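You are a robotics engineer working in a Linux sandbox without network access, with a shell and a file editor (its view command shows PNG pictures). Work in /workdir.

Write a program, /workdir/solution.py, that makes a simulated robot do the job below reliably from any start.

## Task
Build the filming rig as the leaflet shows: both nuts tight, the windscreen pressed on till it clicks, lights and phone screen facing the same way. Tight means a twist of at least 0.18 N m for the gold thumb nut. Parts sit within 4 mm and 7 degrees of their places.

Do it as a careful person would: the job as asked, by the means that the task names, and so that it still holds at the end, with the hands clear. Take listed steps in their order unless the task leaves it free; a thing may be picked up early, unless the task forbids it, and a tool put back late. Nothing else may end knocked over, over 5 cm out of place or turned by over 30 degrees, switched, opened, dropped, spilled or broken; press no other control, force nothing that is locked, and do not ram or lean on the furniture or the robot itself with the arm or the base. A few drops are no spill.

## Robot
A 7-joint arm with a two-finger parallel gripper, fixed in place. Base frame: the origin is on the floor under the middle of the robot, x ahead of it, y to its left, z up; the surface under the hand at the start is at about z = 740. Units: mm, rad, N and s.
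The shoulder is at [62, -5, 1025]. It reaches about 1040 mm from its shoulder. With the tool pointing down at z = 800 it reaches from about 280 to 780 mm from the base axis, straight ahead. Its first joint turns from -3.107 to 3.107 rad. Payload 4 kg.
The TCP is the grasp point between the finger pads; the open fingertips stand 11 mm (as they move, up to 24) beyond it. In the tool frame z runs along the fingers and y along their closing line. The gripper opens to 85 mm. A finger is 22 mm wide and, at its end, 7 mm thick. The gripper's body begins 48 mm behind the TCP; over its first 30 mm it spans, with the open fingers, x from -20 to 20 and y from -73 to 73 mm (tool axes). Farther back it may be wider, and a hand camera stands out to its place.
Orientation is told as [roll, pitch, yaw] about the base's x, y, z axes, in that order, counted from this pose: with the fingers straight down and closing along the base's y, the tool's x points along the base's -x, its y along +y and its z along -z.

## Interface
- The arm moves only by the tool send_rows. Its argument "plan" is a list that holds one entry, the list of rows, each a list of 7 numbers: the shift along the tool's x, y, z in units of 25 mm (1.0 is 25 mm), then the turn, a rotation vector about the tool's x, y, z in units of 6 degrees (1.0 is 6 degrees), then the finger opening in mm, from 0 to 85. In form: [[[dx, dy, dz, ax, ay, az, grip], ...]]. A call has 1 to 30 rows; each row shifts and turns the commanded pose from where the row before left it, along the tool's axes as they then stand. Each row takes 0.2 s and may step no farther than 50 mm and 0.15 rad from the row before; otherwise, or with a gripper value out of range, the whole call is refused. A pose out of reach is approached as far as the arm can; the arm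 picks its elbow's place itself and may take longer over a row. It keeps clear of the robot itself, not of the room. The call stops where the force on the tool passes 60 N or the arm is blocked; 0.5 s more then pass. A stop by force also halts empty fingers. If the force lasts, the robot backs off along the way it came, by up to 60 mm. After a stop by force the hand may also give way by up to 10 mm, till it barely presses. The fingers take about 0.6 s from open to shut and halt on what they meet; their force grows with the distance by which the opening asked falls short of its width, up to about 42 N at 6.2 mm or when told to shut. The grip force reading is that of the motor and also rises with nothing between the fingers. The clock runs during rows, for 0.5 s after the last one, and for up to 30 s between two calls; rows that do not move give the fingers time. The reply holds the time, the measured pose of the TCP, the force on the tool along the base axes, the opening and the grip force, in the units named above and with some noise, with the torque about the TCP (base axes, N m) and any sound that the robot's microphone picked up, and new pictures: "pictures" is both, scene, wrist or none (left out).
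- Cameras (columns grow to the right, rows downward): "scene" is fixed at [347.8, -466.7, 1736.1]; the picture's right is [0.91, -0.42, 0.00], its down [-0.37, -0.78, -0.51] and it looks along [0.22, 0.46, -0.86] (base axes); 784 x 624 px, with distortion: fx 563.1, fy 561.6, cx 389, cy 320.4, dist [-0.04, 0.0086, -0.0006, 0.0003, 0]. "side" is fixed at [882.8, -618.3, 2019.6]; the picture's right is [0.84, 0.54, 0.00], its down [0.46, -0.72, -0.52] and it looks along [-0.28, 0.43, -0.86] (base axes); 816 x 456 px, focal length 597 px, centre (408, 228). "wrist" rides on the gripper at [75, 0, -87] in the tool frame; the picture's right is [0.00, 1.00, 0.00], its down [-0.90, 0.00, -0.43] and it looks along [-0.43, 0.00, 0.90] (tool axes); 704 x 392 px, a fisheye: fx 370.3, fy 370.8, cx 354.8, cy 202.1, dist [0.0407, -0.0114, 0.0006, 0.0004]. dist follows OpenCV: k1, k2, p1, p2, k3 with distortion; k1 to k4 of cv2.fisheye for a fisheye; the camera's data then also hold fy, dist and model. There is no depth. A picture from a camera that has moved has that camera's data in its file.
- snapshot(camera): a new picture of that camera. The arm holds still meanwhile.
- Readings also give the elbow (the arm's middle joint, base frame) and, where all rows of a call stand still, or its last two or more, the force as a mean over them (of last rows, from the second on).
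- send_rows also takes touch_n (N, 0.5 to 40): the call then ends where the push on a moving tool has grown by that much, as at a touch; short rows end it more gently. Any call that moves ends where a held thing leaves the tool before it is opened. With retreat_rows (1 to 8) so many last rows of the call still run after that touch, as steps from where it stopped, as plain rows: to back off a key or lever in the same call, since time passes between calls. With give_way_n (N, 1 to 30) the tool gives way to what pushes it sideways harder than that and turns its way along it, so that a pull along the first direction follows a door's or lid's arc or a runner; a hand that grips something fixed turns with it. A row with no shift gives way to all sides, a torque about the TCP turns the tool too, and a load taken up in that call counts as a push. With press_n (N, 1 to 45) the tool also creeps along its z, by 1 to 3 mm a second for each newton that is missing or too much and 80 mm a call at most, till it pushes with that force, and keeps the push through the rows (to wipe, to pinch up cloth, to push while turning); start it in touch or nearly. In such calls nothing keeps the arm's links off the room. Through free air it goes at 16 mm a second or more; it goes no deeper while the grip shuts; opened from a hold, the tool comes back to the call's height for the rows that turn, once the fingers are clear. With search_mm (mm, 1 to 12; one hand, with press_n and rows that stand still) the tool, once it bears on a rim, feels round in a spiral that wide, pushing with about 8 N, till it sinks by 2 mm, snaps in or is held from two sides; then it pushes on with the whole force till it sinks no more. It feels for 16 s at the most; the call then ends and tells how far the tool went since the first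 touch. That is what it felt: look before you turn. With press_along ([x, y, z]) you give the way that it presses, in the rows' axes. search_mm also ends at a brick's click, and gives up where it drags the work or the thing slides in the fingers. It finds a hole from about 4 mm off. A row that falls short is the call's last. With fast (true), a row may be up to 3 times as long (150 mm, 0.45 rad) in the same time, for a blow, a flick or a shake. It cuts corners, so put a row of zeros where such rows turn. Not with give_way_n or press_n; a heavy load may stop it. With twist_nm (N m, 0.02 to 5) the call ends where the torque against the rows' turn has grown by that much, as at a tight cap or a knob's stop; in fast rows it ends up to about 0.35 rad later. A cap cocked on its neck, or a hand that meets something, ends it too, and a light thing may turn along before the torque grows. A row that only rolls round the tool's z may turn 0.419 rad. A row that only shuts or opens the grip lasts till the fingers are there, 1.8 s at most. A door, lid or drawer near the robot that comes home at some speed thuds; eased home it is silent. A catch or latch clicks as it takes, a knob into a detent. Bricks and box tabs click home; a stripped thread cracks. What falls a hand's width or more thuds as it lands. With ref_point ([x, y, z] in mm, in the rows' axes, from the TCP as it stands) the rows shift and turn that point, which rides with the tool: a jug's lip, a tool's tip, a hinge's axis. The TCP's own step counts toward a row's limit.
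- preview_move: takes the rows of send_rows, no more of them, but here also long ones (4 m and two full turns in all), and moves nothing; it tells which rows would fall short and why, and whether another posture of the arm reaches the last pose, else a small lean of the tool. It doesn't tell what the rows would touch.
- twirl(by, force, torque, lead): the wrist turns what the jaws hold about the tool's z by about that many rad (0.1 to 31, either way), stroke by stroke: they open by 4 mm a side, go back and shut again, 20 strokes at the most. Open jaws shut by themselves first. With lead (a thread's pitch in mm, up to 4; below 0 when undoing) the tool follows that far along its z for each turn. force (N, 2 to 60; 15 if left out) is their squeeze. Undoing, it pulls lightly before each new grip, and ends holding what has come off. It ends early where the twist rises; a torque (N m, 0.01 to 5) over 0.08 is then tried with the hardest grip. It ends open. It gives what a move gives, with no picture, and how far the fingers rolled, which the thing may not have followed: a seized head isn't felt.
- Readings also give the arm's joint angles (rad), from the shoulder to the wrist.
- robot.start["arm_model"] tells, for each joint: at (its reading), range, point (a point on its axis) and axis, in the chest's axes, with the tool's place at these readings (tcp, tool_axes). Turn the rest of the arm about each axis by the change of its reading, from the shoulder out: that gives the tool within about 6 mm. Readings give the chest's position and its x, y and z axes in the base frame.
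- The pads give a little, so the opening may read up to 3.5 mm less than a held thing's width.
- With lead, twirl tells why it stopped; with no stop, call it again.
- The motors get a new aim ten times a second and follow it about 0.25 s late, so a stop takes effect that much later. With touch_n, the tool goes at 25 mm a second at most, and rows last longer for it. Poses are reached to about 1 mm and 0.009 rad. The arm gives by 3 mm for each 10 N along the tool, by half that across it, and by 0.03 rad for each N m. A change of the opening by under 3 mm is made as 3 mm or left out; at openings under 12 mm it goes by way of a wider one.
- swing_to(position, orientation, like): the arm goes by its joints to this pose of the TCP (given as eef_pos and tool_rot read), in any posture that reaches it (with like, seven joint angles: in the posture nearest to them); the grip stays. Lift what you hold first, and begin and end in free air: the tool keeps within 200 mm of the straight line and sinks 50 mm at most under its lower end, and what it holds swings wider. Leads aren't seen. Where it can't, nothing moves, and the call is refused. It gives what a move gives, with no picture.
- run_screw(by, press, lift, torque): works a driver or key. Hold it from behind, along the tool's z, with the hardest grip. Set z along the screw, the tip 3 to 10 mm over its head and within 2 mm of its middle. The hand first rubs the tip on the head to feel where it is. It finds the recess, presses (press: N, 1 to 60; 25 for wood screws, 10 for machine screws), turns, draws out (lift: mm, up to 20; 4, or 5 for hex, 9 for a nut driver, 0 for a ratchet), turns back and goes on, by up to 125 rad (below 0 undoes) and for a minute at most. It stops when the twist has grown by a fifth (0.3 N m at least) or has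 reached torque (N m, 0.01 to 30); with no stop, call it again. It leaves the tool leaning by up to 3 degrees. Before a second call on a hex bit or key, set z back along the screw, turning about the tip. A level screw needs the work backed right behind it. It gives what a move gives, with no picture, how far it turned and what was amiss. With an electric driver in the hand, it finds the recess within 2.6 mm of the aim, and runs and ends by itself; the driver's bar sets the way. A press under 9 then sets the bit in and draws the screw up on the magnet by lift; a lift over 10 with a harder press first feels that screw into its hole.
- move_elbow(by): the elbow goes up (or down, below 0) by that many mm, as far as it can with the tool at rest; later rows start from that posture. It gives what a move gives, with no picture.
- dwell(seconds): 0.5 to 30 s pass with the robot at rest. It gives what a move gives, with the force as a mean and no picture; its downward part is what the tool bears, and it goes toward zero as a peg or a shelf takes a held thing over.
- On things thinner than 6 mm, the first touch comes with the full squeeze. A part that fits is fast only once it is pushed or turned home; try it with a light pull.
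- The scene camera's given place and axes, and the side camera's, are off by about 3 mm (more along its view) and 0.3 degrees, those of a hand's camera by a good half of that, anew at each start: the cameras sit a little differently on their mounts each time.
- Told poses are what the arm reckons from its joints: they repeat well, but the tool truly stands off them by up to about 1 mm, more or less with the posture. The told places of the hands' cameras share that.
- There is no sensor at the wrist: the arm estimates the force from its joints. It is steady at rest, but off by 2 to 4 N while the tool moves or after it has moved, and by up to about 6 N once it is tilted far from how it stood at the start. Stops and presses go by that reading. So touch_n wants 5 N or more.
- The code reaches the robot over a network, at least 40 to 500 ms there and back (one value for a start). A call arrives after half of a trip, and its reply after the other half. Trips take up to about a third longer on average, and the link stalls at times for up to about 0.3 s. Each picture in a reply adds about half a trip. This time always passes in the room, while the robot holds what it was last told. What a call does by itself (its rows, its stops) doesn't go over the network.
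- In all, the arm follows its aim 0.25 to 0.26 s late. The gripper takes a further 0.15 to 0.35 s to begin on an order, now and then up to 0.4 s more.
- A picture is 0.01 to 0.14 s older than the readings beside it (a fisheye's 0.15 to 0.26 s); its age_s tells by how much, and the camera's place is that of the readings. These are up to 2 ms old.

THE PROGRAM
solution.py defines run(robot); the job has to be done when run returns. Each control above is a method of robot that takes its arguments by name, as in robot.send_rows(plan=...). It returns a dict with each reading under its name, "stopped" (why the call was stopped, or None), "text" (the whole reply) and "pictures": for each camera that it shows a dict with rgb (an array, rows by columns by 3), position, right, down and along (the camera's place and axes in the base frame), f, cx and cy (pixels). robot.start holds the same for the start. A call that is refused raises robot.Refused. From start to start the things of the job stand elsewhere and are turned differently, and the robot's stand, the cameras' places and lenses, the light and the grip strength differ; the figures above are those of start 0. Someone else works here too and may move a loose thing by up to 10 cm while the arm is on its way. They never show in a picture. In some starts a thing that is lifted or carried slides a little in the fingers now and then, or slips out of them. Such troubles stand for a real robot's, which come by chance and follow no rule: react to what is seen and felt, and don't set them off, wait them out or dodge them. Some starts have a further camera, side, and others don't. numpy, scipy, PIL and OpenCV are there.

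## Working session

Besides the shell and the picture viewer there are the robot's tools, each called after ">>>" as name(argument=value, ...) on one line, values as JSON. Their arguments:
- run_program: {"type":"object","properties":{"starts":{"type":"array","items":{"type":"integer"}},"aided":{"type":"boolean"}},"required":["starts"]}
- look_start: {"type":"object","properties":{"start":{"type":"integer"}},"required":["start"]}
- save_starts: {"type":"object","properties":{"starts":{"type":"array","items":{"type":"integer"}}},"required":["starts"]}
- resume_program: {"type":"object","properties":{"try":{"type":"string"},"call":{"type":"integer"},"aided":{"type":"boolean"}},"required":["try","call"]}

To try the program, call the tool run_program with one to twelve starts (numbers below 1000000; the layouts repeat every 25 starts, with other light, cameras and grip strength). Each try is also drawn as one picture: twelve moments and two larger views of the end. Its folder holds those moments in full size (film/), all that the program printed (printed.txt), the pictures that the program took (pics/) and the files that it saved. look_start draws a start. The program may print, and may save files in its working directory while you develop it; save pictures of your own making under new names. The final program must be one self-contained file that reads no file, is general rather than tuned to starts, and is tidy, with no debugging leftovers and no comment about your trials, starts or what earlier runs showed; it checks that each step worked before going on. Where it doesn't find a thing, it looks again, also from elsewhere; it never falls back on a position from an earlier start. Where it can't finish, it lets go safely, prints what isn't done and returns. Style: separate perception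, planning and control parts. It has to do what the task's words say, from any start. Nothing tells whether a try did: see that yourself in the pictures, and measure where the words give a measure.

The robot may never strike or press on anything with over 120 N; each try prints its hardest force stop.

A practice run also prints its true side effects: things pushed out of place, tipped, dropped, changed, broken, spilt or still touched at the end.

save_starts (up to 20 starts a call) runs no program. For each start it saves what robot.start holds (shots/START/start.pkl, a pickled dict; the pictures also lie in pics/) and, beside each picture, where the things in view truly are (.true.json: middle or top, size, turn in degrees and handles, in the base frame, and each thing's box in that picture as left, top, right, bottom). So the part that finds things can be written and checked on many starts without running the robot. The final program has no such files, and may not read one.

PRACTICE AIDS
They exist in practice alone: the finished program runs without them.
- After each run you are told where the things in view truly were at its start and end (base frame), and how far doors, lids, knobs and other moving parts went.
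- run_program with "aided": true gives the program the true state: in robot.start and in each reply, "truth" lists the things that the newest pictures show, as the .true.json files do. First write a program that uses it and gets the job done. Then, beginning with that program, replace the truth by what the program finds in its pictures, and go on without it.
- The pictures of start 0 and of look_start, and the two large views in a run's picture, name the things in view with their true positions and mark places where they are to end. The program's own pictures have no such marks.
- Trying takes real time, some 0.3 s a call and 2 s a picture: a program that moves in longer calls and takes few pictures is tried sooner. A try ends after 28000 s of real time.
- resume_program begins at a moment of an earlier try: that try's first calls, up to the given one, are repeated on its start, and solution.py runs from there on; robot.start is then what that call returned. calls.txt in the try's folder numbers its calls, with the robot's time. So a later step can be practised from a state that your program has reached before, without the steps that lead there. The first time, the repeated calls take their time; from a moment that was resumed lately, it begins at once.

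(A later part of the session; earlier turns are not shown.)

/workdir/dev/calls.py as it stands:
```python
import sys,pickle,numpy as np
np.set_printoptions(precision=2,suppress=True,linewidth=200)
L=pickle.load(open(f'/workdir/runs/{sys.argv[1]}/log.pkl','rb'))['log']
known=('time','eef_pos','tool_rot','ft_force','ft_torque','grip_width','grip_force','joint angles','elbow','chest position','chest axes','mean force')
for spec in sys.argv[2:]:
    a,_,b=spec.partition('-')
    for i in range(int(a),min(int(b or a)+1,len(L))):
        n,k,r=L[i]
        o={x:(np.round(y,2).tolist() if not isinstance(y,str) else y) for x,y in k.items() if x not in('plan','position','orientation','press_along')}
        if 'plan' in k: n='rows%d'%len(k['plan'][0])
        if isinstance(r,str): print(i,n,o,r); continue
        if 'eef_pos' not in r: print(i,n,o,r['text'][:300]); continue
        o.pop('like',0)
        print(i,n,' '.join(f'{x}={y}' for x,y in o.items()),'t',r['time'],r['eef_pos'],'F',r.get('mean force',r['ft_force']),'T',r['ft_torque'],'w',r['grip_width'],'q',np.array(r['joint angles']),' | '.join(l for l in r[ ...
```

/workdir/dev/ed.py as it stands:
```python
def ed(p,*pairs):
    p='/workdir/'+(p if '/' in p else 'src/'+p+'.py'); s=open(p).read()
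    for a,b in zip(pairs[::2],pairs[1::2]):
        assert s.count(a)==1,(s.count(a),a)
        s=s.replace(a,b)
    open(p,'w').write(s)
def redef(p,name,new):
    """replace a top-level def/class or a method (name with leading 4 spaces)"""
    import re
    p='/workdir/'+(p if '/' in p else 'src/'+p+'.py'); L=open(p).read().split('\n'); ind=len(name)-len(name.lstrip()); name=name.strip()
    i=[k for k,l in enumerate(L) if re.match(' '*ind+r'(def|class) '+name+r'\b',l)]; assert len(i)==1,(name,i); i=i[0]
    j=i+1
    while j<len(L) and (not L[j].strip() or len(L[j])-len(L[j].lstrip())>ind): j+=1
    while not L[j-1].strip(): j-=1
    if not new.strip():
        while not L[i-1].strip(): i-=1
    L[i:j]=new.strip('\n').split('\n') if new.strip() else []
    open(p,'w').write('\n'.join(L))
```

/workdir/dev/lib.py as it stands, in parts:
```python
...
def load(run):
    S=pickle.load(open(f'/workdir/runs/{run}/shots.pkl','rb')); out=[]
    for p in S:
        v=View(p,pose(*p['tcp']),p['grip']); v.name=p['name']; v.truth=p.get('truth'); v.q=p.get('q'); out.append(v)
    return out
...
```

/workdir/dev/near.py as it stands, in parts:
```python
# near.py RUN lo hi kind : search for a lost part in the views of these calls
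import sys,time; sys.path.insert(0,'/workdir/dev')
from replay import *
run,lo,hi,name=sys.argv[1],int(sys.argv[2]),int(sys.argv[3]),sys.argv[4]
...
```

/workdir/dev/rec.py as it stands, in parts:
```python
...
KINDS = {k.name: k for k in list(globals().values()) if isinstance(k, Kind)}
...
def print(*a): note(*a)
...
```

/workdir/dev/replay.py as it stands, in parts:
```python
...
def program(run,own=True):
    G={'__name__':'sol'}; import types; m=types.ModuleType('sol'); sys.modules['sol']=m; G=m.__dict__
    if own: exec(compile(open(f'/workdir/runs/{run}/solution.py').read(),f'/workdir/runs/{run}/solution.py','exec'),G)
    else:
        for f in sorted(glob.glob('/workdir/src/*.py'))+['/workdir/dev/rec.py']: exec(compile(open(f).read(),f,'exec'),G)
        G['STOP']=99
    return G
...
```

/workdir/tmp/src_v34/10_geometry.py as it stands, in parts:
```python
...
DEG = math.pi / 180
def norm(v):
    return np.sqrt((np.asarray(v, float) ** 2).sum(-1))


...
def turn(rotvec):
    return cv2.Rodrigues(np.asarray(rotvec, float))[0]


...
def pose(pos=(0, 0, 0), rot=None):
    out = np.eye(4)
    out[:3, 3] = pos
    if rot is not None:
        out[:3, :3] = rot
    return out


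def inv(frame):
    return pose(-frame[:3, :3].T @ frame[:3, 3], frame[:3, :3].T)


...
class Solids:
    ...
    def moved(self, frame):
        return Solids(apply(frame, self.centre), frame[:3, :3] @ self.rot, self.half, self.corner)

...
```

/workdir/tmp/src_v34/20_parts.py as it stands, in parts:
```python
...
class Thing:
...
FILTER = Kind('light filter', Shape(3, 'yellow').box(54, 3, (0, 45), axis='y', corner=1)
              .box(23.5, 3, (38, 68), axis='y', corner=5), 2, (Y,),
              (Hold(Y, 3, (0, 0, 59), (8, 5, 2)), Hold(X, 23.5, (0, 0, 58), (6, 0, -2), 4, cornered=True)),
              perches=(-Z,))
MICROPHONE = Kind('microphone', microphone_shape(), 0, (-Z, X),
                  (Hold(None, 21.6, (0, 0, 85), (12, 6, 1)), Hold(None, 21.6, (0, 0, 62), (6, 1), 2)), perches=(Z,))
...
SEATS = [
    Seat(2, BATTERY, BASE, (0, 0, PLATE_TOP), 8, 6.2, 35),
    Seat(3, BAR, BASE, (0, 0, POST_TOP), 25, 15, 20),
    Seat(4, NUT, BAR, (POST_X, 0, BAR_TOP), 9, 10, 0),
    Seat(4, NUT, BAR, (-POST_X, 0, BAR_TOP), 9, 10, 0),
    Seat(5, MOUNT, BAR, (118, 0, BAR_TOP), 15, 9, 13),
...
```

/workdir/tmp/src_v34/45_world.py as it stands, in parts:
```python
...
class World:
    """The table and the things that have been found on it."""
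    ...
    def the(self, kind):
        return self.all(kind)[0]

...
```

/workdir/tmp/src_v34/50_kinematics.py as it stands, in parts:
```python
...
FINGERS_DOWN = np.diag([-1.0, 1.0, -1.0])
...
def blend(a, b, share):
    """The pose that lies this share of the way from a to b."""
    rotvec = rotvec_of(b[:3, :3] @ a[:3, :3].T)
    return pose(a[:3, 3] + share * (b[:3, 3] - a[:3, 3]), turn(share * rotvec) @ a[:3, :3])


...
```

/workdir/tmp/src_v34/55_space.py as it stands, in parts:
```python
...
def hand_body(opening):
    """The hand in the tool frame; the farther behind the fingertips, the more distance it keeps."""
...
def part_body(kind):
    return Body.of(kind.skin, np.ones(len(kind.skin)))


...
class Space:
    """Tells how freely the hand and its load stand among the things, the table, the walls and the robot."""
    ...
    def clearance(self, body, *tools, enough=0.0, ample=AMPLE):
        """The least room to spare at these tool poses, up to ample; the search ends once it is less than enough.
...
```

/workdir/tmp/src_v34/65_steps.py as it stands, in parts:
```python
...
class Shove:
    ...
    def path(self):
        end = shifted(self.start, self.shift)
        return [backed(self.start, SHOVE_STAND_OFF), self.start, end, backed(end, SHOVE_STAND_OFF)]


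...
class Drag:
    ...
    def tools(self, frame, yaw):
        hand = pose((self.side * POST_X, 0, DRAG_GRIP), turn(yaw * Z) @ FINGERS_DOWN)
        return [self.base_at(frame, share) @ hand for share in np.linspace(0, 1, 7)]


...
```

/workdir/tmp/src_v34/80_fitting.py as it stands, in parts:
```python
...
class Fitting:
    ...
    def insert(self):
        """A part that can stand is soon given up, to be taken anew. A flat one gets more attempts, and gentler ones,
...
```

View /workdir/tmp/v.png

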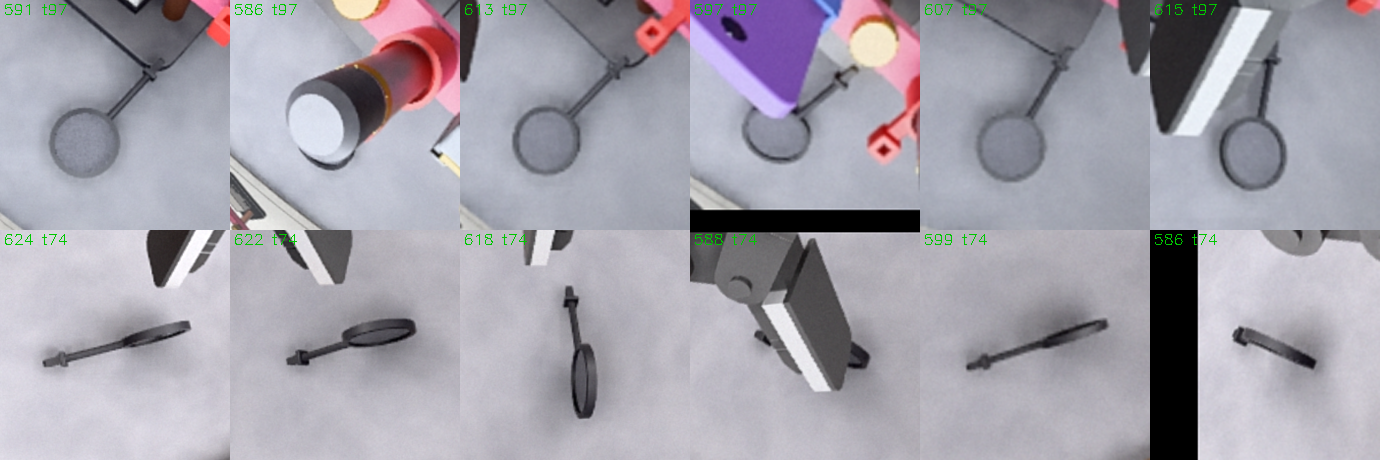

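```bash
cd /workdir; export OMP_NUM_THREADS=1 OPENBLAS_NUM_THREADS=1; python3 - <<'P'
import sys; sys.path.insert(0,'/workdir/dev')
from ed import *
ed('20_parts',"                  perches=(-Z,))\nWINDSCREEN","                  {-1: 'dusk', 1: 'dusk'}, perches=((0.96, 0, -0.28), -Z))\nWINDSCREEN")
P
(python3 dev/near.py 044_start263 583 609 "pop shield"; python3 dev/near.py 043_start283 530 553 "pop shield") > /tmp/a.txt & python3 dev/near.py 044_start265 583 606 "pop shield"; wait; cat /tmp/a.txt
cat > dev/moves.py <<'P'
# moves.py RUN lo hi name... : when things truly moved
import pickle,sys
L=pickle.load(open(f'/workdir/runs/{sys.argv[1]}/log.pkl','rb'))['log']; last={}
for i,e in enumerate(L):
    if e and not isinstance(e[2],str):
        for t in e[2].get('truth') or []:
            if any(n in t['name'] for n in sys.argv[4:]):
                m=[round(x) for x in t['centre']]+[t['tilt'],round(t['yaw'])]; k=t['name']
                if k in last and max(abs(a-b) for a,b in zip(m,last[k]))<2: continue
                if int(sys.argv[2])<=i<=int(sys.argv[3]): print(i,k[-12:],m,e[0],e[2]['eef_pos'],e[2]['ft_force'])
                last[k]=m
P
python3 dev/moves.py 044_start283 470 845 mount cradle base | head -30; awk -F'[][]' '$2>=483 && $2<=524' runs/044_start283/notes.txt | cut -c1-150
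```

```text
044_start265 pop shield 9 truth [ 434. -150.  758.] 74 -> 0.65(0.81/0.87/75) [ 0.46  0.89 -1.13] 74 1s
  table [(array([ 0.2 ,  0.93, -0.43]), 74)] 5s
044_start263 pop shield 9 truth [608. 243. 750.] 97 -> 0.64(0.74/0.91/142) [1.66 0.92 4.31] 92 1s
  table [(array([1.67, 0.74, 0.75]), 97)] 12s
043_start283 pop shield 9 truth [558. -17. 799.] 4 -> 0.57(0.67/0.89/149) [12.59 -0.53 -1.77] 24 6s
  table [(array([0.67, 0.23, 1.18]), 4)] 12s
474 ing rig base [440, 31, 786, 0, -18] send_rows [597.3, 31.0, 968.8] [1.2, 1.8, -1.2]
474 phone cradle [440, 31, 840, 0, 163] send_rows [597.3, 31.0, 968.8] [1.2, 1.8, -1.2]
474 ophone mount [548, -20, 837, 0, -17] send_rows [597.3, 31.0, 968.8] [1.2, 1.8, -1.2]
530 ophone mount [548, -19, 839, 3, -17] send_rows [559.0, -63.2, 925.8] [0.5, 0.0, -0.3]
532 ophone mount [548, -20, 837, 0, -17] send_rows [558.5, -62.8, 1056.6] [0.6, 1.2, -1.7]
658 ing rig base [441, 35, 790, 5, -18] swing_to [428.0, 131.4, 981.2] [-0.7, -6.4, -2.7]
658 phone cradle [443, 46, 846, 18, 163] swing_to [428.0, 131.4, 981.2] [-0.7, -6.4, -2.7]
658 ophone mount [551, -11, 843, 5, -17] swing_to [428.0, 131.4, 981.2] [-0.7, -6.4, -2.7]
659 ing rig base [442, 37, 792, 8, -18] send_rows [429.1, 131.0, 930.4] [-0.5, -4.1, 8.5]
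659 phone cradle [445, 53, 848, 26, 163] send_rows [429.1, 131.0, 930.4] [-0.5, -4.1, 8.5]
659 ophone mount [552, -6, 846, 9, -17] send_rows [429.1, 131.0, 930.4] [-0.5, -4.1, 8.5]
660 ing rig base [441, 35, 789, 4, -18] send_rows [428.2, 130.7, 927.9] [0.1, -4.5, 5.2]
660 phone cradle [444, 50, 847, 28, 163] send_rows [428.2, 130.7, 927.9] [0.1, -4.5, 5.2]
660 ophone mount [550, -12, 842, 4, -17] send_rows [428.2, 130.7, 927.9] [0.1, -4.5, 5.2]
661 ing rig base [440, 31, 786, 0, -18] swing_to [449.7, -34.8, 927.8] [-0.9, 2.0, -0.7]
661 phone cradle [459, 90, 762, 99, -179] swing_to [449.7, -34.8, 927.8] [-0.9, 2.0, -0.7]
661 ophone mount [548, -20, 837, 0, -17] swing_to [449.7, -34.8, 927.8] [-0.9, 2.0, -0.7]
[483]   NEAR light filter 0.37(0.71/0.54/268) [  92.35  114.74 -205.85] tilt 90  T[-0.3  1.1 -0.4] t90
[483] === seat 10 light filter t 1399.0 cpu 171.75
[483] take light filter cost 7.04 w 23.5 tilt 32 up-tilt 60
[488]   refit light filter 0.61(0.74/0.86/154) [-0.16  0.42 -0.05] [-0.01  0.02 -0.07]  T[-0.1  0.7 -0.3] t90
[490]   refit light filter 0.59(0.70/0.87/297) [-0.23  0.2   0.22] [-0.01  0.1  -0.02]  T[ 0.1  0.5 -0.6] t90
[496] Setback: the fingers missed the light filter.
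[496] REVIEW
[506] REFUSED swing_to it found no way there; nothing moved
[515]   refit rig 0.07(0.16/0.47/2930) [ -0.07 -12.56   0.31] [ 0.21 -0.18  0.76]  T[ 18.7  -6.9 -46.2] t0
[515]   NEAR rig 0.21(0.32/0.65/2382) [ 33.59 -24.7   -0.32] tilt 0  T[-14.9   5.3 -45.5] t0
[520] REFUSED swing_to it found no way there; nothing moved
[523]   refit rig 0.07(0.16/0.44/1918) [ -1.49 -10.01  -0.63] [ 0.01 -0.01 -1.24]  T[ 20.1  -9.4 -45.2] t0
[523]   NEAR rig 0.31(0.43/0.72/2034) [  3.18 -14.83   0.3 ] tilt 0  T[ 15.5  -4.6 -46.1] t0
[523]   seated microphone mount 0.01(0.08/0.20/192) [ 0.04 -0.19 -1.22] [-0.    0.65 -0.04]  T[ -5.6 -41.4  -0.7] t0
[523]   FALLEN microphone mount
[523] Setback: the microphone mount is not where it should be.
```

```bash
cd /workdir; export OMP_NUM_THREADS=1 OPENBLAS_NUM_THREADS=1; python3 - <<'P'
import pickle,numpy as np
np.set_printoptions(precision=1,suppress=True,linewidth=200)
D=pickle.load(open('runs/044_start283/log.pkl','rb'))
for k,(n,s) in sorted(D['states'].items(),key=lambda x:x[1][0]):
    if isinstance(k,str) and 380<n<700: print(n,[(a[:6],f[:3,3],round(np.degrees(np.arctan2(f[1,0],f[0,0])))) for a,f,i in s['things'] if a in('base','bar','microphone mount')])
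P
awk -F'[][]' '$2>=434 && $2<=483' runs/044_start283/notes.txt | cut -c1-150; python3 dev/moves.py 044_start283 1 530 base bar | head
```

```text
390 [('base', array([436.8,  49.3, 739.6]), -6), ('bar', array([437.5,  48.8, 806.4]), -6), ('microp', array([555.1,  37.4, 822.2]), -5)]
412 [('base', array([436.8,  49.3, 739.6]), -6), ('bar', array([437.5,  48.8, 806.4]), -6), ('microp', array([555.1,  37.4, 822.2]), -5)]
437 [('base', array([436.8,  49.3, 739.6]), -6), ('bar', array([437.5,  48.8, 806.4]), -6), ('microp', array([555.1,  37.4, 822.2]), -5)]
459 [('base', array([436.8,  49.3, 739.6]), -6), ('bar', array([437.5,  48.8, 806.4]), -6), ('microp', array([555.1,  37.4, 822.2]), -5)]
483 [('base', array([436.8,  49.3, 739.6]), -6), ('bar', array([437.5,  48.8, 806.4]), -6), ('microp', array([555.1,  37.4, 822.2]), -5)]
557 [('base', array([436.8,  49.3, 739.6]), -6), ('bar', array([437.5,  48.8, 806.4]), -6)]
623 [('base', array([436.8,  49.3, 739.6]), -6), ('bar', array([437.5,  48.8, 806.4]), -6)]
689 [('base', array([436.8,  49.3, 739.6]), -6), ('bar', array([437.5,  48.8, 806.4]), -6)]
[434]     push 24 felt 24.1 over floor 2.9
[434]   home True -0.13
[437]   seated phone 0.78(0.89/0.95/80) [-0.15 -0.12  0.56] [ 0.01 -0.01  0.16]  T[ 0.1 -0.6 -0.1] t0
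[437] === seat 10 light filter t 1310.0 cpu 163.38
[437] take light filter cost 0.0 w 3 tilt 0 up-tilt 0
[442]   refit light filter 0.58(0.63/0.98/99) [ 0.26 -0.08 -0.05] [0.12 0.01 0.05]  T[0.8 0.8 1.1] t0
[444]   refit light filter 0.69(0.75/0.95/178) [ 0.17 -0.18  0.53] [0.12 0.06 0.09]  T[0.6 1.  0.5] t0
[446]   width 2.4
[447]   learn [ 0.06 -0.16  0.  ] [ 0.12 -0.   -0.17]  T[0.9 0.9 0. ] t0
[452] SOUND thud
[453] DROPPED light filter
[453] Setback: the light filter slipped out of the fingers.
[459]   NEAR light filter 0.57(0.64/0.91/231) [   5.97   33.08 -227.94] tilt 90  T[ 0.2  0.1 -0.7] t90
[459] === seat 10 light filter t 1348.9 cpu 166.79
[459] take light filter cost 4.82 w 23.5 tilt 53 up-tilt 38
[465]   refit light filter 0.59(0.66/0.93/118) [ 0.1  -0.19 -0.29] [0.02 0.01 0.2 ]  T[ 0.1  0.3 -0.4] t90
[467]   refit light filter 0.57(0.63/0.93/228) [ 0.13 -0.08 -0.06] [ 0.01  0.01 -0.01]  T[-0.   0.4 -0.3] t90
[471]   width 24.0
[472]   learn [ 0.44 -0.09 -0.03] [ 0.07  0.08 -0.05]  T[ 0.1  0.8 -0.7] t90
[474] SOUND thud
[475] Setback: the light filter slipped out of the fingers.
[483]   NEAR light filter 0.37(0.71/0.54/268) [  92.35  114.74 -205.85] tilt 90  T[-0.3  1.1 -0.4] t90
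[483] === seat 10 light filter t 1399.0 cpu 171.75
[483] take light filter cost 7.04 w 23.5 tilt 32 up-tilt 60
102 pink rig bar [665, 85, 777, 0, -90] send_rows [664.8, 85.4, 793.8] [0.4, 0.6, -5.2]
103 pink rig bar [665, 85, 898, 0, -90] send_rows [664.6, 84.6, 914.7] [-1.3, 1.6, -4.6]
104 pink rig bar [615, 44, 748, 0, -118] swing_to [613.4, 47.4, 922.4] [-0.5, 0.9, -1.7]
121 pink rig bar [614, 44, 775, 0, -118] send_rows [614.0, 43.5, 793.5] [-0.4, 0.6, -4.0]
122 pink rig bar [615, 44, 893, 0, -118] send_rows [614.7, 43.9, 914.9] [0.5, -1.0, -5.0]
123 pink rig bar [430, -20, 893, 0, 174] swing_to [430.3, -19.6, 914.8] [2.7, 0.2, -2.1]
125 pink rig bar [430, -20, 1146, 0, 174] send_rows [429.7, -19.6, 1168.3] [0.1, 0.5, -3.1]
126 pink rig bar [345, -398, 1148, 23, 159] swing_to [347.9, -390.3, 1168.1] [-0.3, 1.5, -2.7]
129 pink rig bar [437, 49, 1142, 0, 174] swing_to [437.0, 49.1, 1167.6] [0.1, -0.1, -1.8]
130 pink rig bar [437, 49, 852, 0, 174] send_rows [436.7, 49.2, 877.9] [-0.2, 2.6, 0.2]
```

```bash
cd /workdir; python3 dev/calls.py 044_start283 464-477 | cut -c1-230; python3 - <<'P'
import pickle
L=pickle.load(open('runs/044_start283/log.pkl','rb'))['log']
for i in range(430,480):
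    r=L[i][2]
    if not isinstance(r,str):
        b=[(t['name'][-6:],t['centre'],t['yaw'],t['tilt']) for t in r.get('truth') or [] if 'base' in t['name'] or 'filter' in t['name']]
        if i in (434,437,452,459,465,467,471,472,473,474,475): print(i,b)
P
```

```text
464 rows8  t 1366.1 [546.8, 105.1, 809.7] F [0.5, -0.6, 0.9] T [0.03, 0.04, 0.14] w 39.6 q [ 0.61  1.13  0.01  1.16  0.65  1.55 -2.52] joints allow a turn about the tool's z of: [1.571, -5.76]
465 rows2 pictures=wrist t 1367.1 [546.8, 105.1, 810.0] F [0.49, -0.57, 0.8] T [0.02, 0.05, 0.15] w 39.6 q [ 0.61  1.13  0.01  1.16  0.65  1.55 -2.52] joints allow a turn about the tool's z of: [1.571, -5.76]
466 rows3  t 1368.7 [616.8, 98.4, 795.0] F [-1.0, 0.8, -1.8] T [-0.27, -0.15, 0.5] w 39.6 q [ 0.55  1.28  0.04  0.82  0.66  1.65 -2.35] joints allow a turn about the tool's z of: [1.222, -5.585]
467 rows2 pictures=wrist t 1369.7 [616.7, 98.6, 795.2] F [-0.81, 0.73, -1.68] T [-0.18, -0.09, 0.48] w 39.6 q [ 0.55  1.28  0.04  0.83  0.66  1.65 -2.35] joints allow a turn about the tool's z of: [1.222, -5.585]
468 rows8 touch_n=14 t 1373.0 [613.6, 58.4, 764.2] F [-0.4, 1.3, -0.4] T [-0.31, -0.09, 0.27] w 39.6 q [ 0.5   1.28  0.04  0.96  0.7   1.52 -2.4 ] joints allow a turn about the tool's z of: [1.396, -5.585]
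469 rows4 touch_n=7 t 1374.4 [613.4, 59.1, 762.0] F [-0.5, 1.0, 1.6] T [-0.04, -0.1, 0.37] w 39.6 q [ 0.5   1.28  0.04  0.96  0.7   1.52 -2.4 ] joints allow a turn about the tool's z of: [1.396, -5.585] | stopped in row 4: the for
470 rows1  t 1375.2 [613.2, 59.1, 763.2] F [-0.5, 1.2, -0.3] T [-0.18, -0.17, 0.31] w 39.6 q [ 0.5   1.28  0.04  0.96  0.7   1.52 -2.4 ] joints allow a turn about the tool's z of: [1.396, -5.585]
471 rows2  t 1376.8 [613.2, 59.1, 763.2] F [-0.51, 1.26, -0.2] T [-0.19, -0.18, 0.32] w 24.0 q [ 0.5   1.28  0.04  0.96  0.7   1.52 -2.4 ] joints allow a turn about the tool's z of: [1.396, -5.585]
472 rows2 pictures=wrist t 1377.8 [613.2, 59.1, 763.2] F [-0.48, 1.29, -0.12] T [-0.18, -0.18, 0.31] w 24.0 q [ 0.5   1.28  0.04  0.96  0.7   1.52 -2.4 ] joints allow a turn about the tool's z of: [1.396, -5.585]
473 rows5  t 1379.6 [613.3, 59.4, 790.8] F [-1.8, 0.9, -1.3] T [-0.33, -0.29, 0.41] w 24.0 q [ 0.5   1.23  0.04  0.98  0.7   1.54 -2.38] joints allow a turn about the tool's z of: [1.396, -5.585]
474 rows13  t 1382.0 [597.3, 31.0, 968.8] F [1.2, 1.8, -1.2] T [-0.43, 0.08, 0.11] w 0.0 q [ 0.49  0.91  0.07  1.06  0.71  1.68 -2.2 ] joints allow a turn about the tool's z of: [1.92, -5.411] | heard: thud | stopped in row 9: the
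475 rows4  t 1383.4 [597.4, 30.9, 968.8] F [1.64, 1.22, -0.55] T [-0.19, 0.08, -0.06] w 0.0 q [ 0.49  0.92  0.07  1.06  0.71  1.69 -2.2 ] joints allow a turn about the tool's z of: [1.92, -5.411]
476 rows1  t 1384.2 [597.2, 31.0, 999.4] F [0.0, 1.7, -0.1] T [-0.2, 0.04, 0.23] w 0.0 q [ 0.49  0.88  0.08  1.02  0.72  1.73 -2.15] joints allow a turn about the tool's z of: [1.047, -5.411]
477 swing_to  t 1390.8 [656.4, 78.9, 999.0] F [0.6, -0.6, -2.1] T [-0.22, 0.0, -0.02] w 0.0 q [ 0.13  0.75  0.    0.9  -0.    1.49 -0.14] 
434 [('g base', [438.0, 49.0, 786.0], -6.0, 0), ('filter', [545.0, 435.0, 780.0], 6.0, 0)]
437 [('g base', [438.0, 49.0, 786.0], -6.0, 0), ('filter', [545.0, 435.0, 780.0], 6.0, 0)]
452 [('g base', [438.0, 49.0, 786.0], -6.0, 0), ('filter', [611.0, 23.0, 741.0], -5.0, 90)]
459 [('g base', [438.0, 49.0, 786.0], -6.0, 0), ('filter', [611.0, 23.0, 741.0], -5.0, 90)]
465 [('g base', [438.0, 49.0, 786.0], -6.0, 0), ('filter', [611.0, 23.0, 741.0], -5.0, 90)]
467 [('g base', [438.0, 49.0, 786.0], -6.0, 0), ('filter', [611.0, 23.0, 741.0], -5.0, 90)]
471 [('g base', [438.0, 49.0, 786.0], -6.0, 0), ('filter', [611.0, 23.0, 741.0], -5.0, 90)]
472 [('g base', [438.0, 49.0, 786.0], -6.0, 0), ('filter', [611.0, 23.0, 741.0], -5.0, 90)]
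473 [('g base', [438.0, 49.0, 786.0], -6.0, 0), ('filter', [611.0, 23.0, 769.0], -5.0, 90)]
474 [('g base', [440.0, 31.0, 786.0], -18.0, 0), ('filter', [687.0, 110.0, 742.0], 88.0, 91)]
475 [('g base', [440.0, 31.0, 786.0], -18.0, 0), ('filter', [687.0, 110.0, 741.0], 88.0, 90)]
```

```bash
cd /workdir; export OMP_NUM_THREADS=1 OPENBLAS_NUM_THREADS=1; cat > /tmp/c1.py <<'P'
import sys; sys.path.insert(0,'/workdir/dev')
from replay import *
G=program('',own=False); globals().update({k:v for k,v in G.items() if k not in('run','print')})
D=pickle.load(open('/workdir/runs/044_start283/log.pkl','rb')); L=D['log']; n,s=D['states']['c459']
w=World(s['table'],[Thing(KINDS[k],f,None if i is None else SEATS[i]) for k,f,i in s['things']]); t=w.the(FILTER)
T=lambda r: pose(r['eef_pos'],Rotation.from_euler('xyz',r['tool_rot']).as_matrix()@FINGERS_DOWN)
ih=inv(T(L[472][2]))@t.frame; sp=Space(w,t); tool=T(L[473][2]); print(L[474][2]['stopped'])
for r in [[0]*7]+L[474][1]['plan'][0]:
    tool=tool@pose(np.array(r[:3])*25,turn(np.array(r[3:6])*6*DEG))
    print(tool[:3,3],'hand %.1f'%sp.clearance(hand_body(24),tool,enough=-99),'part %.1f'%sp.clearance(part_body(FILTER).moved(ih),tool,enough=-99))
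P
python3 /tmp/c1.py
```

```text
stopped in row 9: the held thing left the tool; the commanded pose is now the measured one
[613.3  59.4 790.8] hand 6.6 part 30.0
[620.95  40.92 790.8 ] hand -9.6 part 30.0
[628.61  22.44 790.8 ] hand -10.8 part 30.0
[627.32  22.82 798.13] hand -10.6 part 26.6
[623.81  23.83 818.24] hand -10.5 part 6.5
[618.55  25.35 848.28] hand -10.2 part -1.2
[612.05  27.23 885.42] hand -8.5 part 1.3
[604.81  29.33 926.82] hand -1.9 part 15.0
[597.31  31.5  969.64] hand 15.3 part 21.2
[ 590.07   33.59 1011.03] hand 30.0 part 30.0
[ 583.57   35.47 1048.17] hand 30.0 part 30.0
[ 578.31   36.99 1078.21] hand 30.0 part 30.0
[ 574.79   38.01 1098.32] hand 30.0 part 30.0
[ 573.51   38.38 1105.66] hand 30.0 part 30.0
```

```bash
cd /workdir; export OMP_NUM_THREADS=1 OPENBLAS_NUM_THREADS=1; grep -n "line_is_free" src/*.py dev/*.py | cut -c1-140; cat > dev/audit.py <<'P'
# audit.py GLOB : plain rows whose inner poses are tighter than their ends
import sys; sys.path.insert(0,'/workdir/dev')
from replay import *
G=program('',own=False); globals().update({k:v for k,v in G.items() if k not in('run','print')})
T=lambda r: pose(r['eef_pos'],Rotation.from_euler('xyz',r['tool_rot']).as_matrix()@FINGERS_DOWN)
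for f in sorted(glob.glob(f'/workdir/runs/{sys.argv[1]}/log.pkl')):
    D=pickle.load(open(f,'rb')); L=D['log']; S=sorted((v for k,v in D['states'].items() if isinstance(k,str)),key=lambda v:v[0]); prev=None; out=[]
    for i,e in enumerate(L):
        if not e or isinstance(e[2],str) or 'eef_pos' not in e[2]: continue
        n,k,r=e; st=[v for v in S if v[0]<i]; nx=[v for v in S if v[0]>=i]
        if prev and st and nx and n=='send_rows' and set(k)=={'plan'} and len(k['plan'][0])>3:
            a,b=st[-1][1]['things'],nx[0][1]['things']
            w=World(st[-1][1]['table'],[Thing(KINDS[x],F) for x,F,s in a if any(x==y and norm(F[:3,3]-H[:3,3])<3 for y,H,_ in b)])
            sp=Space(w); tool=T(prev); tools=[tool]
            for row in k['plan'][0]:
                nt=tools[-1]@pose(np.array(row[:3])*25,turn(np.array(row[3:6])*6*DEG)); tools+=[blend(tools[-1],nt,0.5),nt]
            c=[sp.clearance(hand_body(round(min(prev['grip_width'],85))),t,enough=-99,ample=3) for t in tools]
            if min(c)<min(c[0],c[-1],0)-1.5: out.append((i,round(min(c),1)))
        prev=r
    print(f[14:26],out,flush=True)
P
python3 dev/audit.py '03[389]_*' > /tmp/a.txt & python3 dev/audit.py '04*' ; wait; cat /tmp/a.txt | grep -v "\[\]"
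```

```text
src/55_space.py:88:    def line_is_free(self, body, start, end):
src/55_space.py:125:    if space.line_is_free(body, low, high):
src/55_space.py:131:            if strain_along(*path[1:]) < math.inf and all(space.line_is_free(body, *leg) for leg in zip(path, path[1:]))
src/55_space.py:139:    if close and space.line_is_free(body, tool, goal):
src/55_space.py:200:                and space.line_is_free(body, stand, tool)):
040_start243 []
040_start248 []
040_start249 []
040_start250 []
040_start251 []
040_start252 []Traceback (most recent call last):
  File "/workdir/dev/audit.py", line 7, in <module>
    D=pickle.load(open(f,'rb')); L=D['log']; S=sorted((v for k,v in D['states'].items() if isinstance(k,str)),key=lambda v:v[0]); prev=None; out=[]
                                   ~^^^^^^^
KeyError: 'log'
```

```bash
cd /workdir && ls && wc -l src/* && cat dev/build.sh && cat src/55_space.py
```

```text
__pycache__
dev
pics
runs
shots
shown.pkl
solution.py
src
start0
tmp
    13 src/00_head.py
   277 src/10_geometry.py
   283 src/20_parts.py
   270 src/30_camera.py
   242 src/40_finding.py
   177 src/45_world.py
    85 src/47_closeup.py
   162 src/48_load.py
    62 src/50_kinematics.py
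   203 src/55_space.py
   193 src/60_grasps.py
   316 src/65_steps.py
   129 src/70_arm.py
   363 src/75_worker.py
   219 src/80_fitting.py
   139 src/90_job.py
  3133 total
#!/bin/bash
# usage: build.sh final | build.sh STOP [RUN SEAT]
cd /workdir
if [ "$1" = final ]; then cat src/*.py > solution.py; else
cat src/*.py dev/rec.py $EXTRA > solution.py
python3 - "$@" >> solution.py <<'P'
import sys,pickle,base64
print('STOP =',sys.argv[1]); s=None
if len(sys.argv)>2:
    k=sys.argv[3]; n,s=pickle.load(open(f'runs/{sys.argv[2]}/log.pkl','rb'))['states'][int(k) if k.isdigit() else k]; s=base64.b64encode(pickle.dumps(s)); print('resume at own call',n,file=sys.stderr)
print('STATE =',s)
P
fi
python3 -c "import solution" && wc -l solution.py

# =====================================================================================
# Planning: free space and routes
# =====================================================================================

@dataclass
class Body:
    """Points on something that moves, each with the distance that it has to keep; balls enclose groups of them."""
    points: np.ndarray
    keep: np.ndarray
    ball: np.ndarray       # of each point
    centres: np.ndarray
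    radii: np.ndarray

    @staticmethod
    def of(points, keep):
        ball = np.unique(np.rint(points / 42), axis=0, return_inverse=True)[1].ravel()
        centres = np.array([points[ball == i].mean(0) for i in range(ball.max() + 1)])
        radii = np.zeros(len(centres))
        np.maximum.at(radii, ball, norm(points - centres[ball]) + keep)
        return Body(points, keep, ball, centres, radii)

    def moved(self, frame):
        return replace(self, points=apply(frame, self.points), centres=apply(frame, self.centres))

    def __add__(self, other):
        other = replace(other, ball=other.ball + len(self.radii))
        return Body(*(np.concatenate(pair) for pair in zip(vars(self).values(), vars(other).values())))


@functools.lru_cache(maxsize=None)
def hand_body(opening):
    """The hand in the tool frame; the farther behind the fingertips, the more distance it keeps."""
    fingers, layers = finger_shape(opening), []
    for shape, step in ((fingers, 5), (fingers, 10), (wrist_shape(), 17)):
        points = shape.skin(step)[0]
        layers.append(points[(tip_reach(opening) - points[:, 2] < 37.5) == (step == 5)])
    points = np.vstack(layers)
    return Body.of(points, np.interp(tip_reach(opening) - points[:, 2], (0, 10, 40, 100, 200), (1, 1, 3, 8, 15)))


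@functools.lru_cache(maxsize=None)
def part_body(kind):
    return Body.of(kind.skin, np.ones(len(kind.skin)))


def laden_body(opening, kind, in_hand):
    return hand_body(round(opening)) + part_body(kind).moved(in_hand)


class Space:
    """Tells how freely the hand and its load stand among the things, the table, the walls and the robot."""
    AMPLE = 30.0

    def __init__(self, world, *left_out):
        self.table, self.solids, self.caution = world.table, world.solids(*left_out), world.caution
        reach = (np.abs(self.solids.rot) @ self.solids.half[..., None])[..., 0]
        self.low, self.high = self.solids.centre - reach, self.solids.centre + reach

    def headroom(self, points):
        """How far the points are from the table, the walls round it and the robot's stand."""
        local = (points - self.table[:3, 3]) @ self.table[:3, :3]
        beyond = np.maximum(np.abs(local[:, 0]) - TABLE.size[0] / 2, local[:, 1] - TABLE.size[1] / 2)
        column = np.maximum(np.hypot(*(points[:, :2] - SHOULDER[:2]).T) - 95, points[:, 2] - SHOULDER[2] - 200)
        return np.minimum(np.minimum(points[:, 2] - TABLE_Z, 35 - beyond), column)

    def clearance(self, body, *tools, enough=0.0, ample=AMPLE):
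        """The least room to spare at these tool poses, up to ample; the search ends once it is less than enough.
        The table, the walls and the stand count only where they are too near."""
        least = ample
        for tool in tools:
            centres = apply(tool, body.centres)
            close = (self.headroom(centres) < body.radii)[body.ball]
            overstep = (self.headroom(apply(tool, body.points[close])) - body.keep[close]).min(initial=0)
            least = min(least, overstep) if overstep < 0 else least
            reach = (body.radii + max(least, 0))[:, None]
            near = ((self.low < (centres + reach).max(0)) & (self.high > (centres - reach).min(0))).all(1)
            if least >= enough and near.any():
                pairs = self.solids[near].distances(centres) < reach
                close, solids = pairs.any(1)[body.ball], self.solids[near][pairs.any(0)]
                if len(solids):
                    gaps = solids.distances(apply(tool, body.points[close]))
                    least = min(least, (gaps - self.caution * body.keep[close, None]).min())
            if least < enough:
                break
        return least

    def line_is_free(self, body, start, end):
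        """Whether the straight way keeps clear of everything, or at least no tighter than its ends."""
        need = min(self.clearance(body, start, end, enough=-np.inf, ample=3) - 0.5, 2)
        length = max(norm(end[:3, 3] - start[:3, 3]), 200 * angle_between(start, end), 1)
        tools = [blend(start, end, share) for share in spread(0, 1, 8 / length)]
        return self.clearance(body, *tools, enough=need, ample=3) >= need

    def along_swing(self, body, start, end):
        tools = swing_path(start, end)
        lowest = min((body.points @ tool[2, :3]).min() + tool[2, 3] for tool in tools)
        return min(lowest - TABLE_Z, self.clearance(body, *tools))

    def may_swing(self, body, start, end):
        """Whether a swing by the joints keeps clear of everything and does not sag."""
        heights = [tool[2, 3] for tool in swing_path(start, end)]
        return min(heights) > min(heights[0], heights[-1]) - 40 and self.along_swing(body, start, end) > 6


def swing_path(start, end):
    count = 2 + int(np.abs(end - start) @ (600, 500, 300, 400, 200, 350, 150) / 35)
    return [tool_of(joints) for joints in np.linspace(start, end, count)]


def raised(tool, z):
    """The pose at height z over the tool's; drawn toward a middling distance, or turned, as far as the joints demand."""
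    out = (tool[:3, 3] - WRIST_TO_TCP * tool[:3, 2] - SHOULDER) * (1, 1, 0)
    changes = sorted(itertools.product(range(0, 260, 15), (0, 0.3, -0.3, 0.7, -0.7)), key=lambda c: c[0] + 200 * abs(c[1]))
    poses = (shifted(turned_about(tool, yaw * Z, tool[:3, 3]),
                     max(z - tool[2, 3], 0) * Z + drawn * unit(out) * np.sign(400 - norm(out))) for drawn, yaw in changes)
    return next((high for high in poses if (joints := posture(high)) is not None
                 and (joints[5] < 1.75 or z < SHOULDER[2] + 100)), None)


def climb(space, body, low, high):
    """Poses from low to high: straight if that is free, else by way of a step back or aside."""
    if norm(high[:3, 3] - low[:3, 3]) < 1:
        return [low]
    if space.line_is_free(body, low, high):
        return [low, high]
    ways = [-low[:3, 2], unit(low[:3, 2] * (-1, -1, 0))] + [heading(a) for a in spread(0, 2 * math.pi, 0.8)]
    for far, way in itertools.product((40, 90, 150), ways):
        via = shifted(low, far * way)
        for path in ([low, via, high], [low, via, shifted(via, max(high[2, 3] - via[2, 3], 0) * Z), high]):
            if strain_along(*path[1:]) < math.inf and all(space.line_is_free(body, *leg) for leg in zip(path, path[1:])):
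                return path
    return None


def plan_route(space, body, tool, goal):
    """A way to the goal: poses to rise through, two postures to swing between, poses to sink through; or None."""
    close = norm(goal[:3, 3] - tool[:3, 3]) < 150 and angle_between(tool, goal) < 0.4
    if close and space.line_is_free(body, tool, goal):
        return [goal], None, []
    lower, higher = sorted((tool[2, 3], goal[2, 3]))
    for spare, z in itertools.product((22, 8), [*np.arange(higher, higher + 400, 30), *np.arange(higher - 30, lower, -30)]):
        first, last = raised(tool, z), raised(goal, z)
        if first is None or last is None or space.along_swing(body, posture(first), posture(last)) < spare:
            continue
        up, down = climb(space, body, tool, first), climb(space, body, goal, last)
        if up and down:
            return up[1:], (posture(first), posture(last)), down[-2::-1]
    return None


def survey_stands(bearing, again=False):
    """Tool poses from which the hand camera, taken together, sees all of a table that lies toward the bearing."""
    arcs = (((310, 1160, 22, (-55, -25, 0, 25, 55)), (690, 1170, -8, (45, 15, -15, -45))) if again else
            ((380, 1170, 5, (45, 15, -15, -45)), (615, 1220, 2, (-33, 0, 33))))
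    tools = [camera_stand(SHOULDER * (1, 1, 0) + far * heading(bearing + a * DEG) + z * Z, bearing + a * DEG, lean * DEG)
             for far, z, lean, angles in arcs for a in angles]
    return [tool for tool in tools if posture(tool) is not None]


def stands_over(space, body, place):
    """Tool poses to both sides of a place and well above it, from which the hand camera looks at it."""
    bearing = bearing_of(place - SHOULDER)
    for side in (1, -1):
        aside = place + 85 * side * heading(bearing + math.pi / 2)
        tools = (camera_stand(aside + up * (Z - math.tan(lean * DEG) * heading(bearing)), bearing, lean * DEG)
                 for up in (290, 360, 430) for lean in (-10, 5, -25, 20, 35))
        yield from itertools.islice((t for t in tools if posture(t) is not None
                                     and space.clearance(body, t) > 25), 1)


def showing_stands(world, scene, body, start):
    """Yields tool poses, best first and with a way there and back, at which the scene camera sees a held part
    from close by and nearly along the fingers' closing line."""
    rays = scene.rays(scene.middle + np.array(list(itertools.product((0, -190, 190), (0, -130, 130)))))
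    space, found, used = Space(world), [], []
    for ray, far, slant, roll in itertools.product(rays, range(480, 1150, 80), (12, 25), (0, 30, -30)):
        across, place = unit(np.cross(ray, Z)), scene.eye + far * ray
        closing = turn(slant * DEG * across) @ ray
        approach = turn(roll * DEG * closing) @ np.cross(closing, across)
        cost = 4.5 * far / scene.focal[0] + (slant + abs(roll)) / 30 + max(100 - world.inset(place), 0) / 100
        for side in (1, -1) if place[2] > TABLE_Z + 200 else ():
            tool = pose(place - 50 * approach, np.array([side * np.cross(closing, approach), side * closing, approach]).T)
            found.append((cost + 2 * strain_along(tool), tool))
    for cost, tool in sorted(found, key=lambda pair: pair[0]):
        if (cost < math.inf and all(norm(tool[:3, 3] - place) > 120 for place in used) and space.clearance(body, tool) > 20
                and plan_route(space, body, start, tool) and plan_route(space, body, tool, start)):
            used.append(tool[:3, 3])
            yield tool


def vantages(space, body, tool, thing, others):
    """Poses a little above and beside the tool's from which the camera sees the thing, best first."""
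    points = apply(thing.frame, thing.kind.skin[::max(1, len(thing.kind.skin) // 40)])
    sideways = unit(tool[:3, 1] * (1, 1, 0))
    found = []
    for far, up, side in itertools.product((70, 45, 20), (40, 75, 15), (1, -1)):
        stand = shifted(tool, up * Z + far * side * sideways)
        if (len(found) < 4 and strain_along(stand, tool) < math.inf and space.clearance(body, stand) > 10
                and space.line_is_free(body, stand, tool)):
            hidden = others.crossed(apply(stand, CAMERA_MOUNT[:3, 3]), points).any(1).mean()
            found.append((hidden + 0.03 * len(found), stand))
    return [stand for _, stand in sorted(found, key=lambda pair: pair[0])]
```

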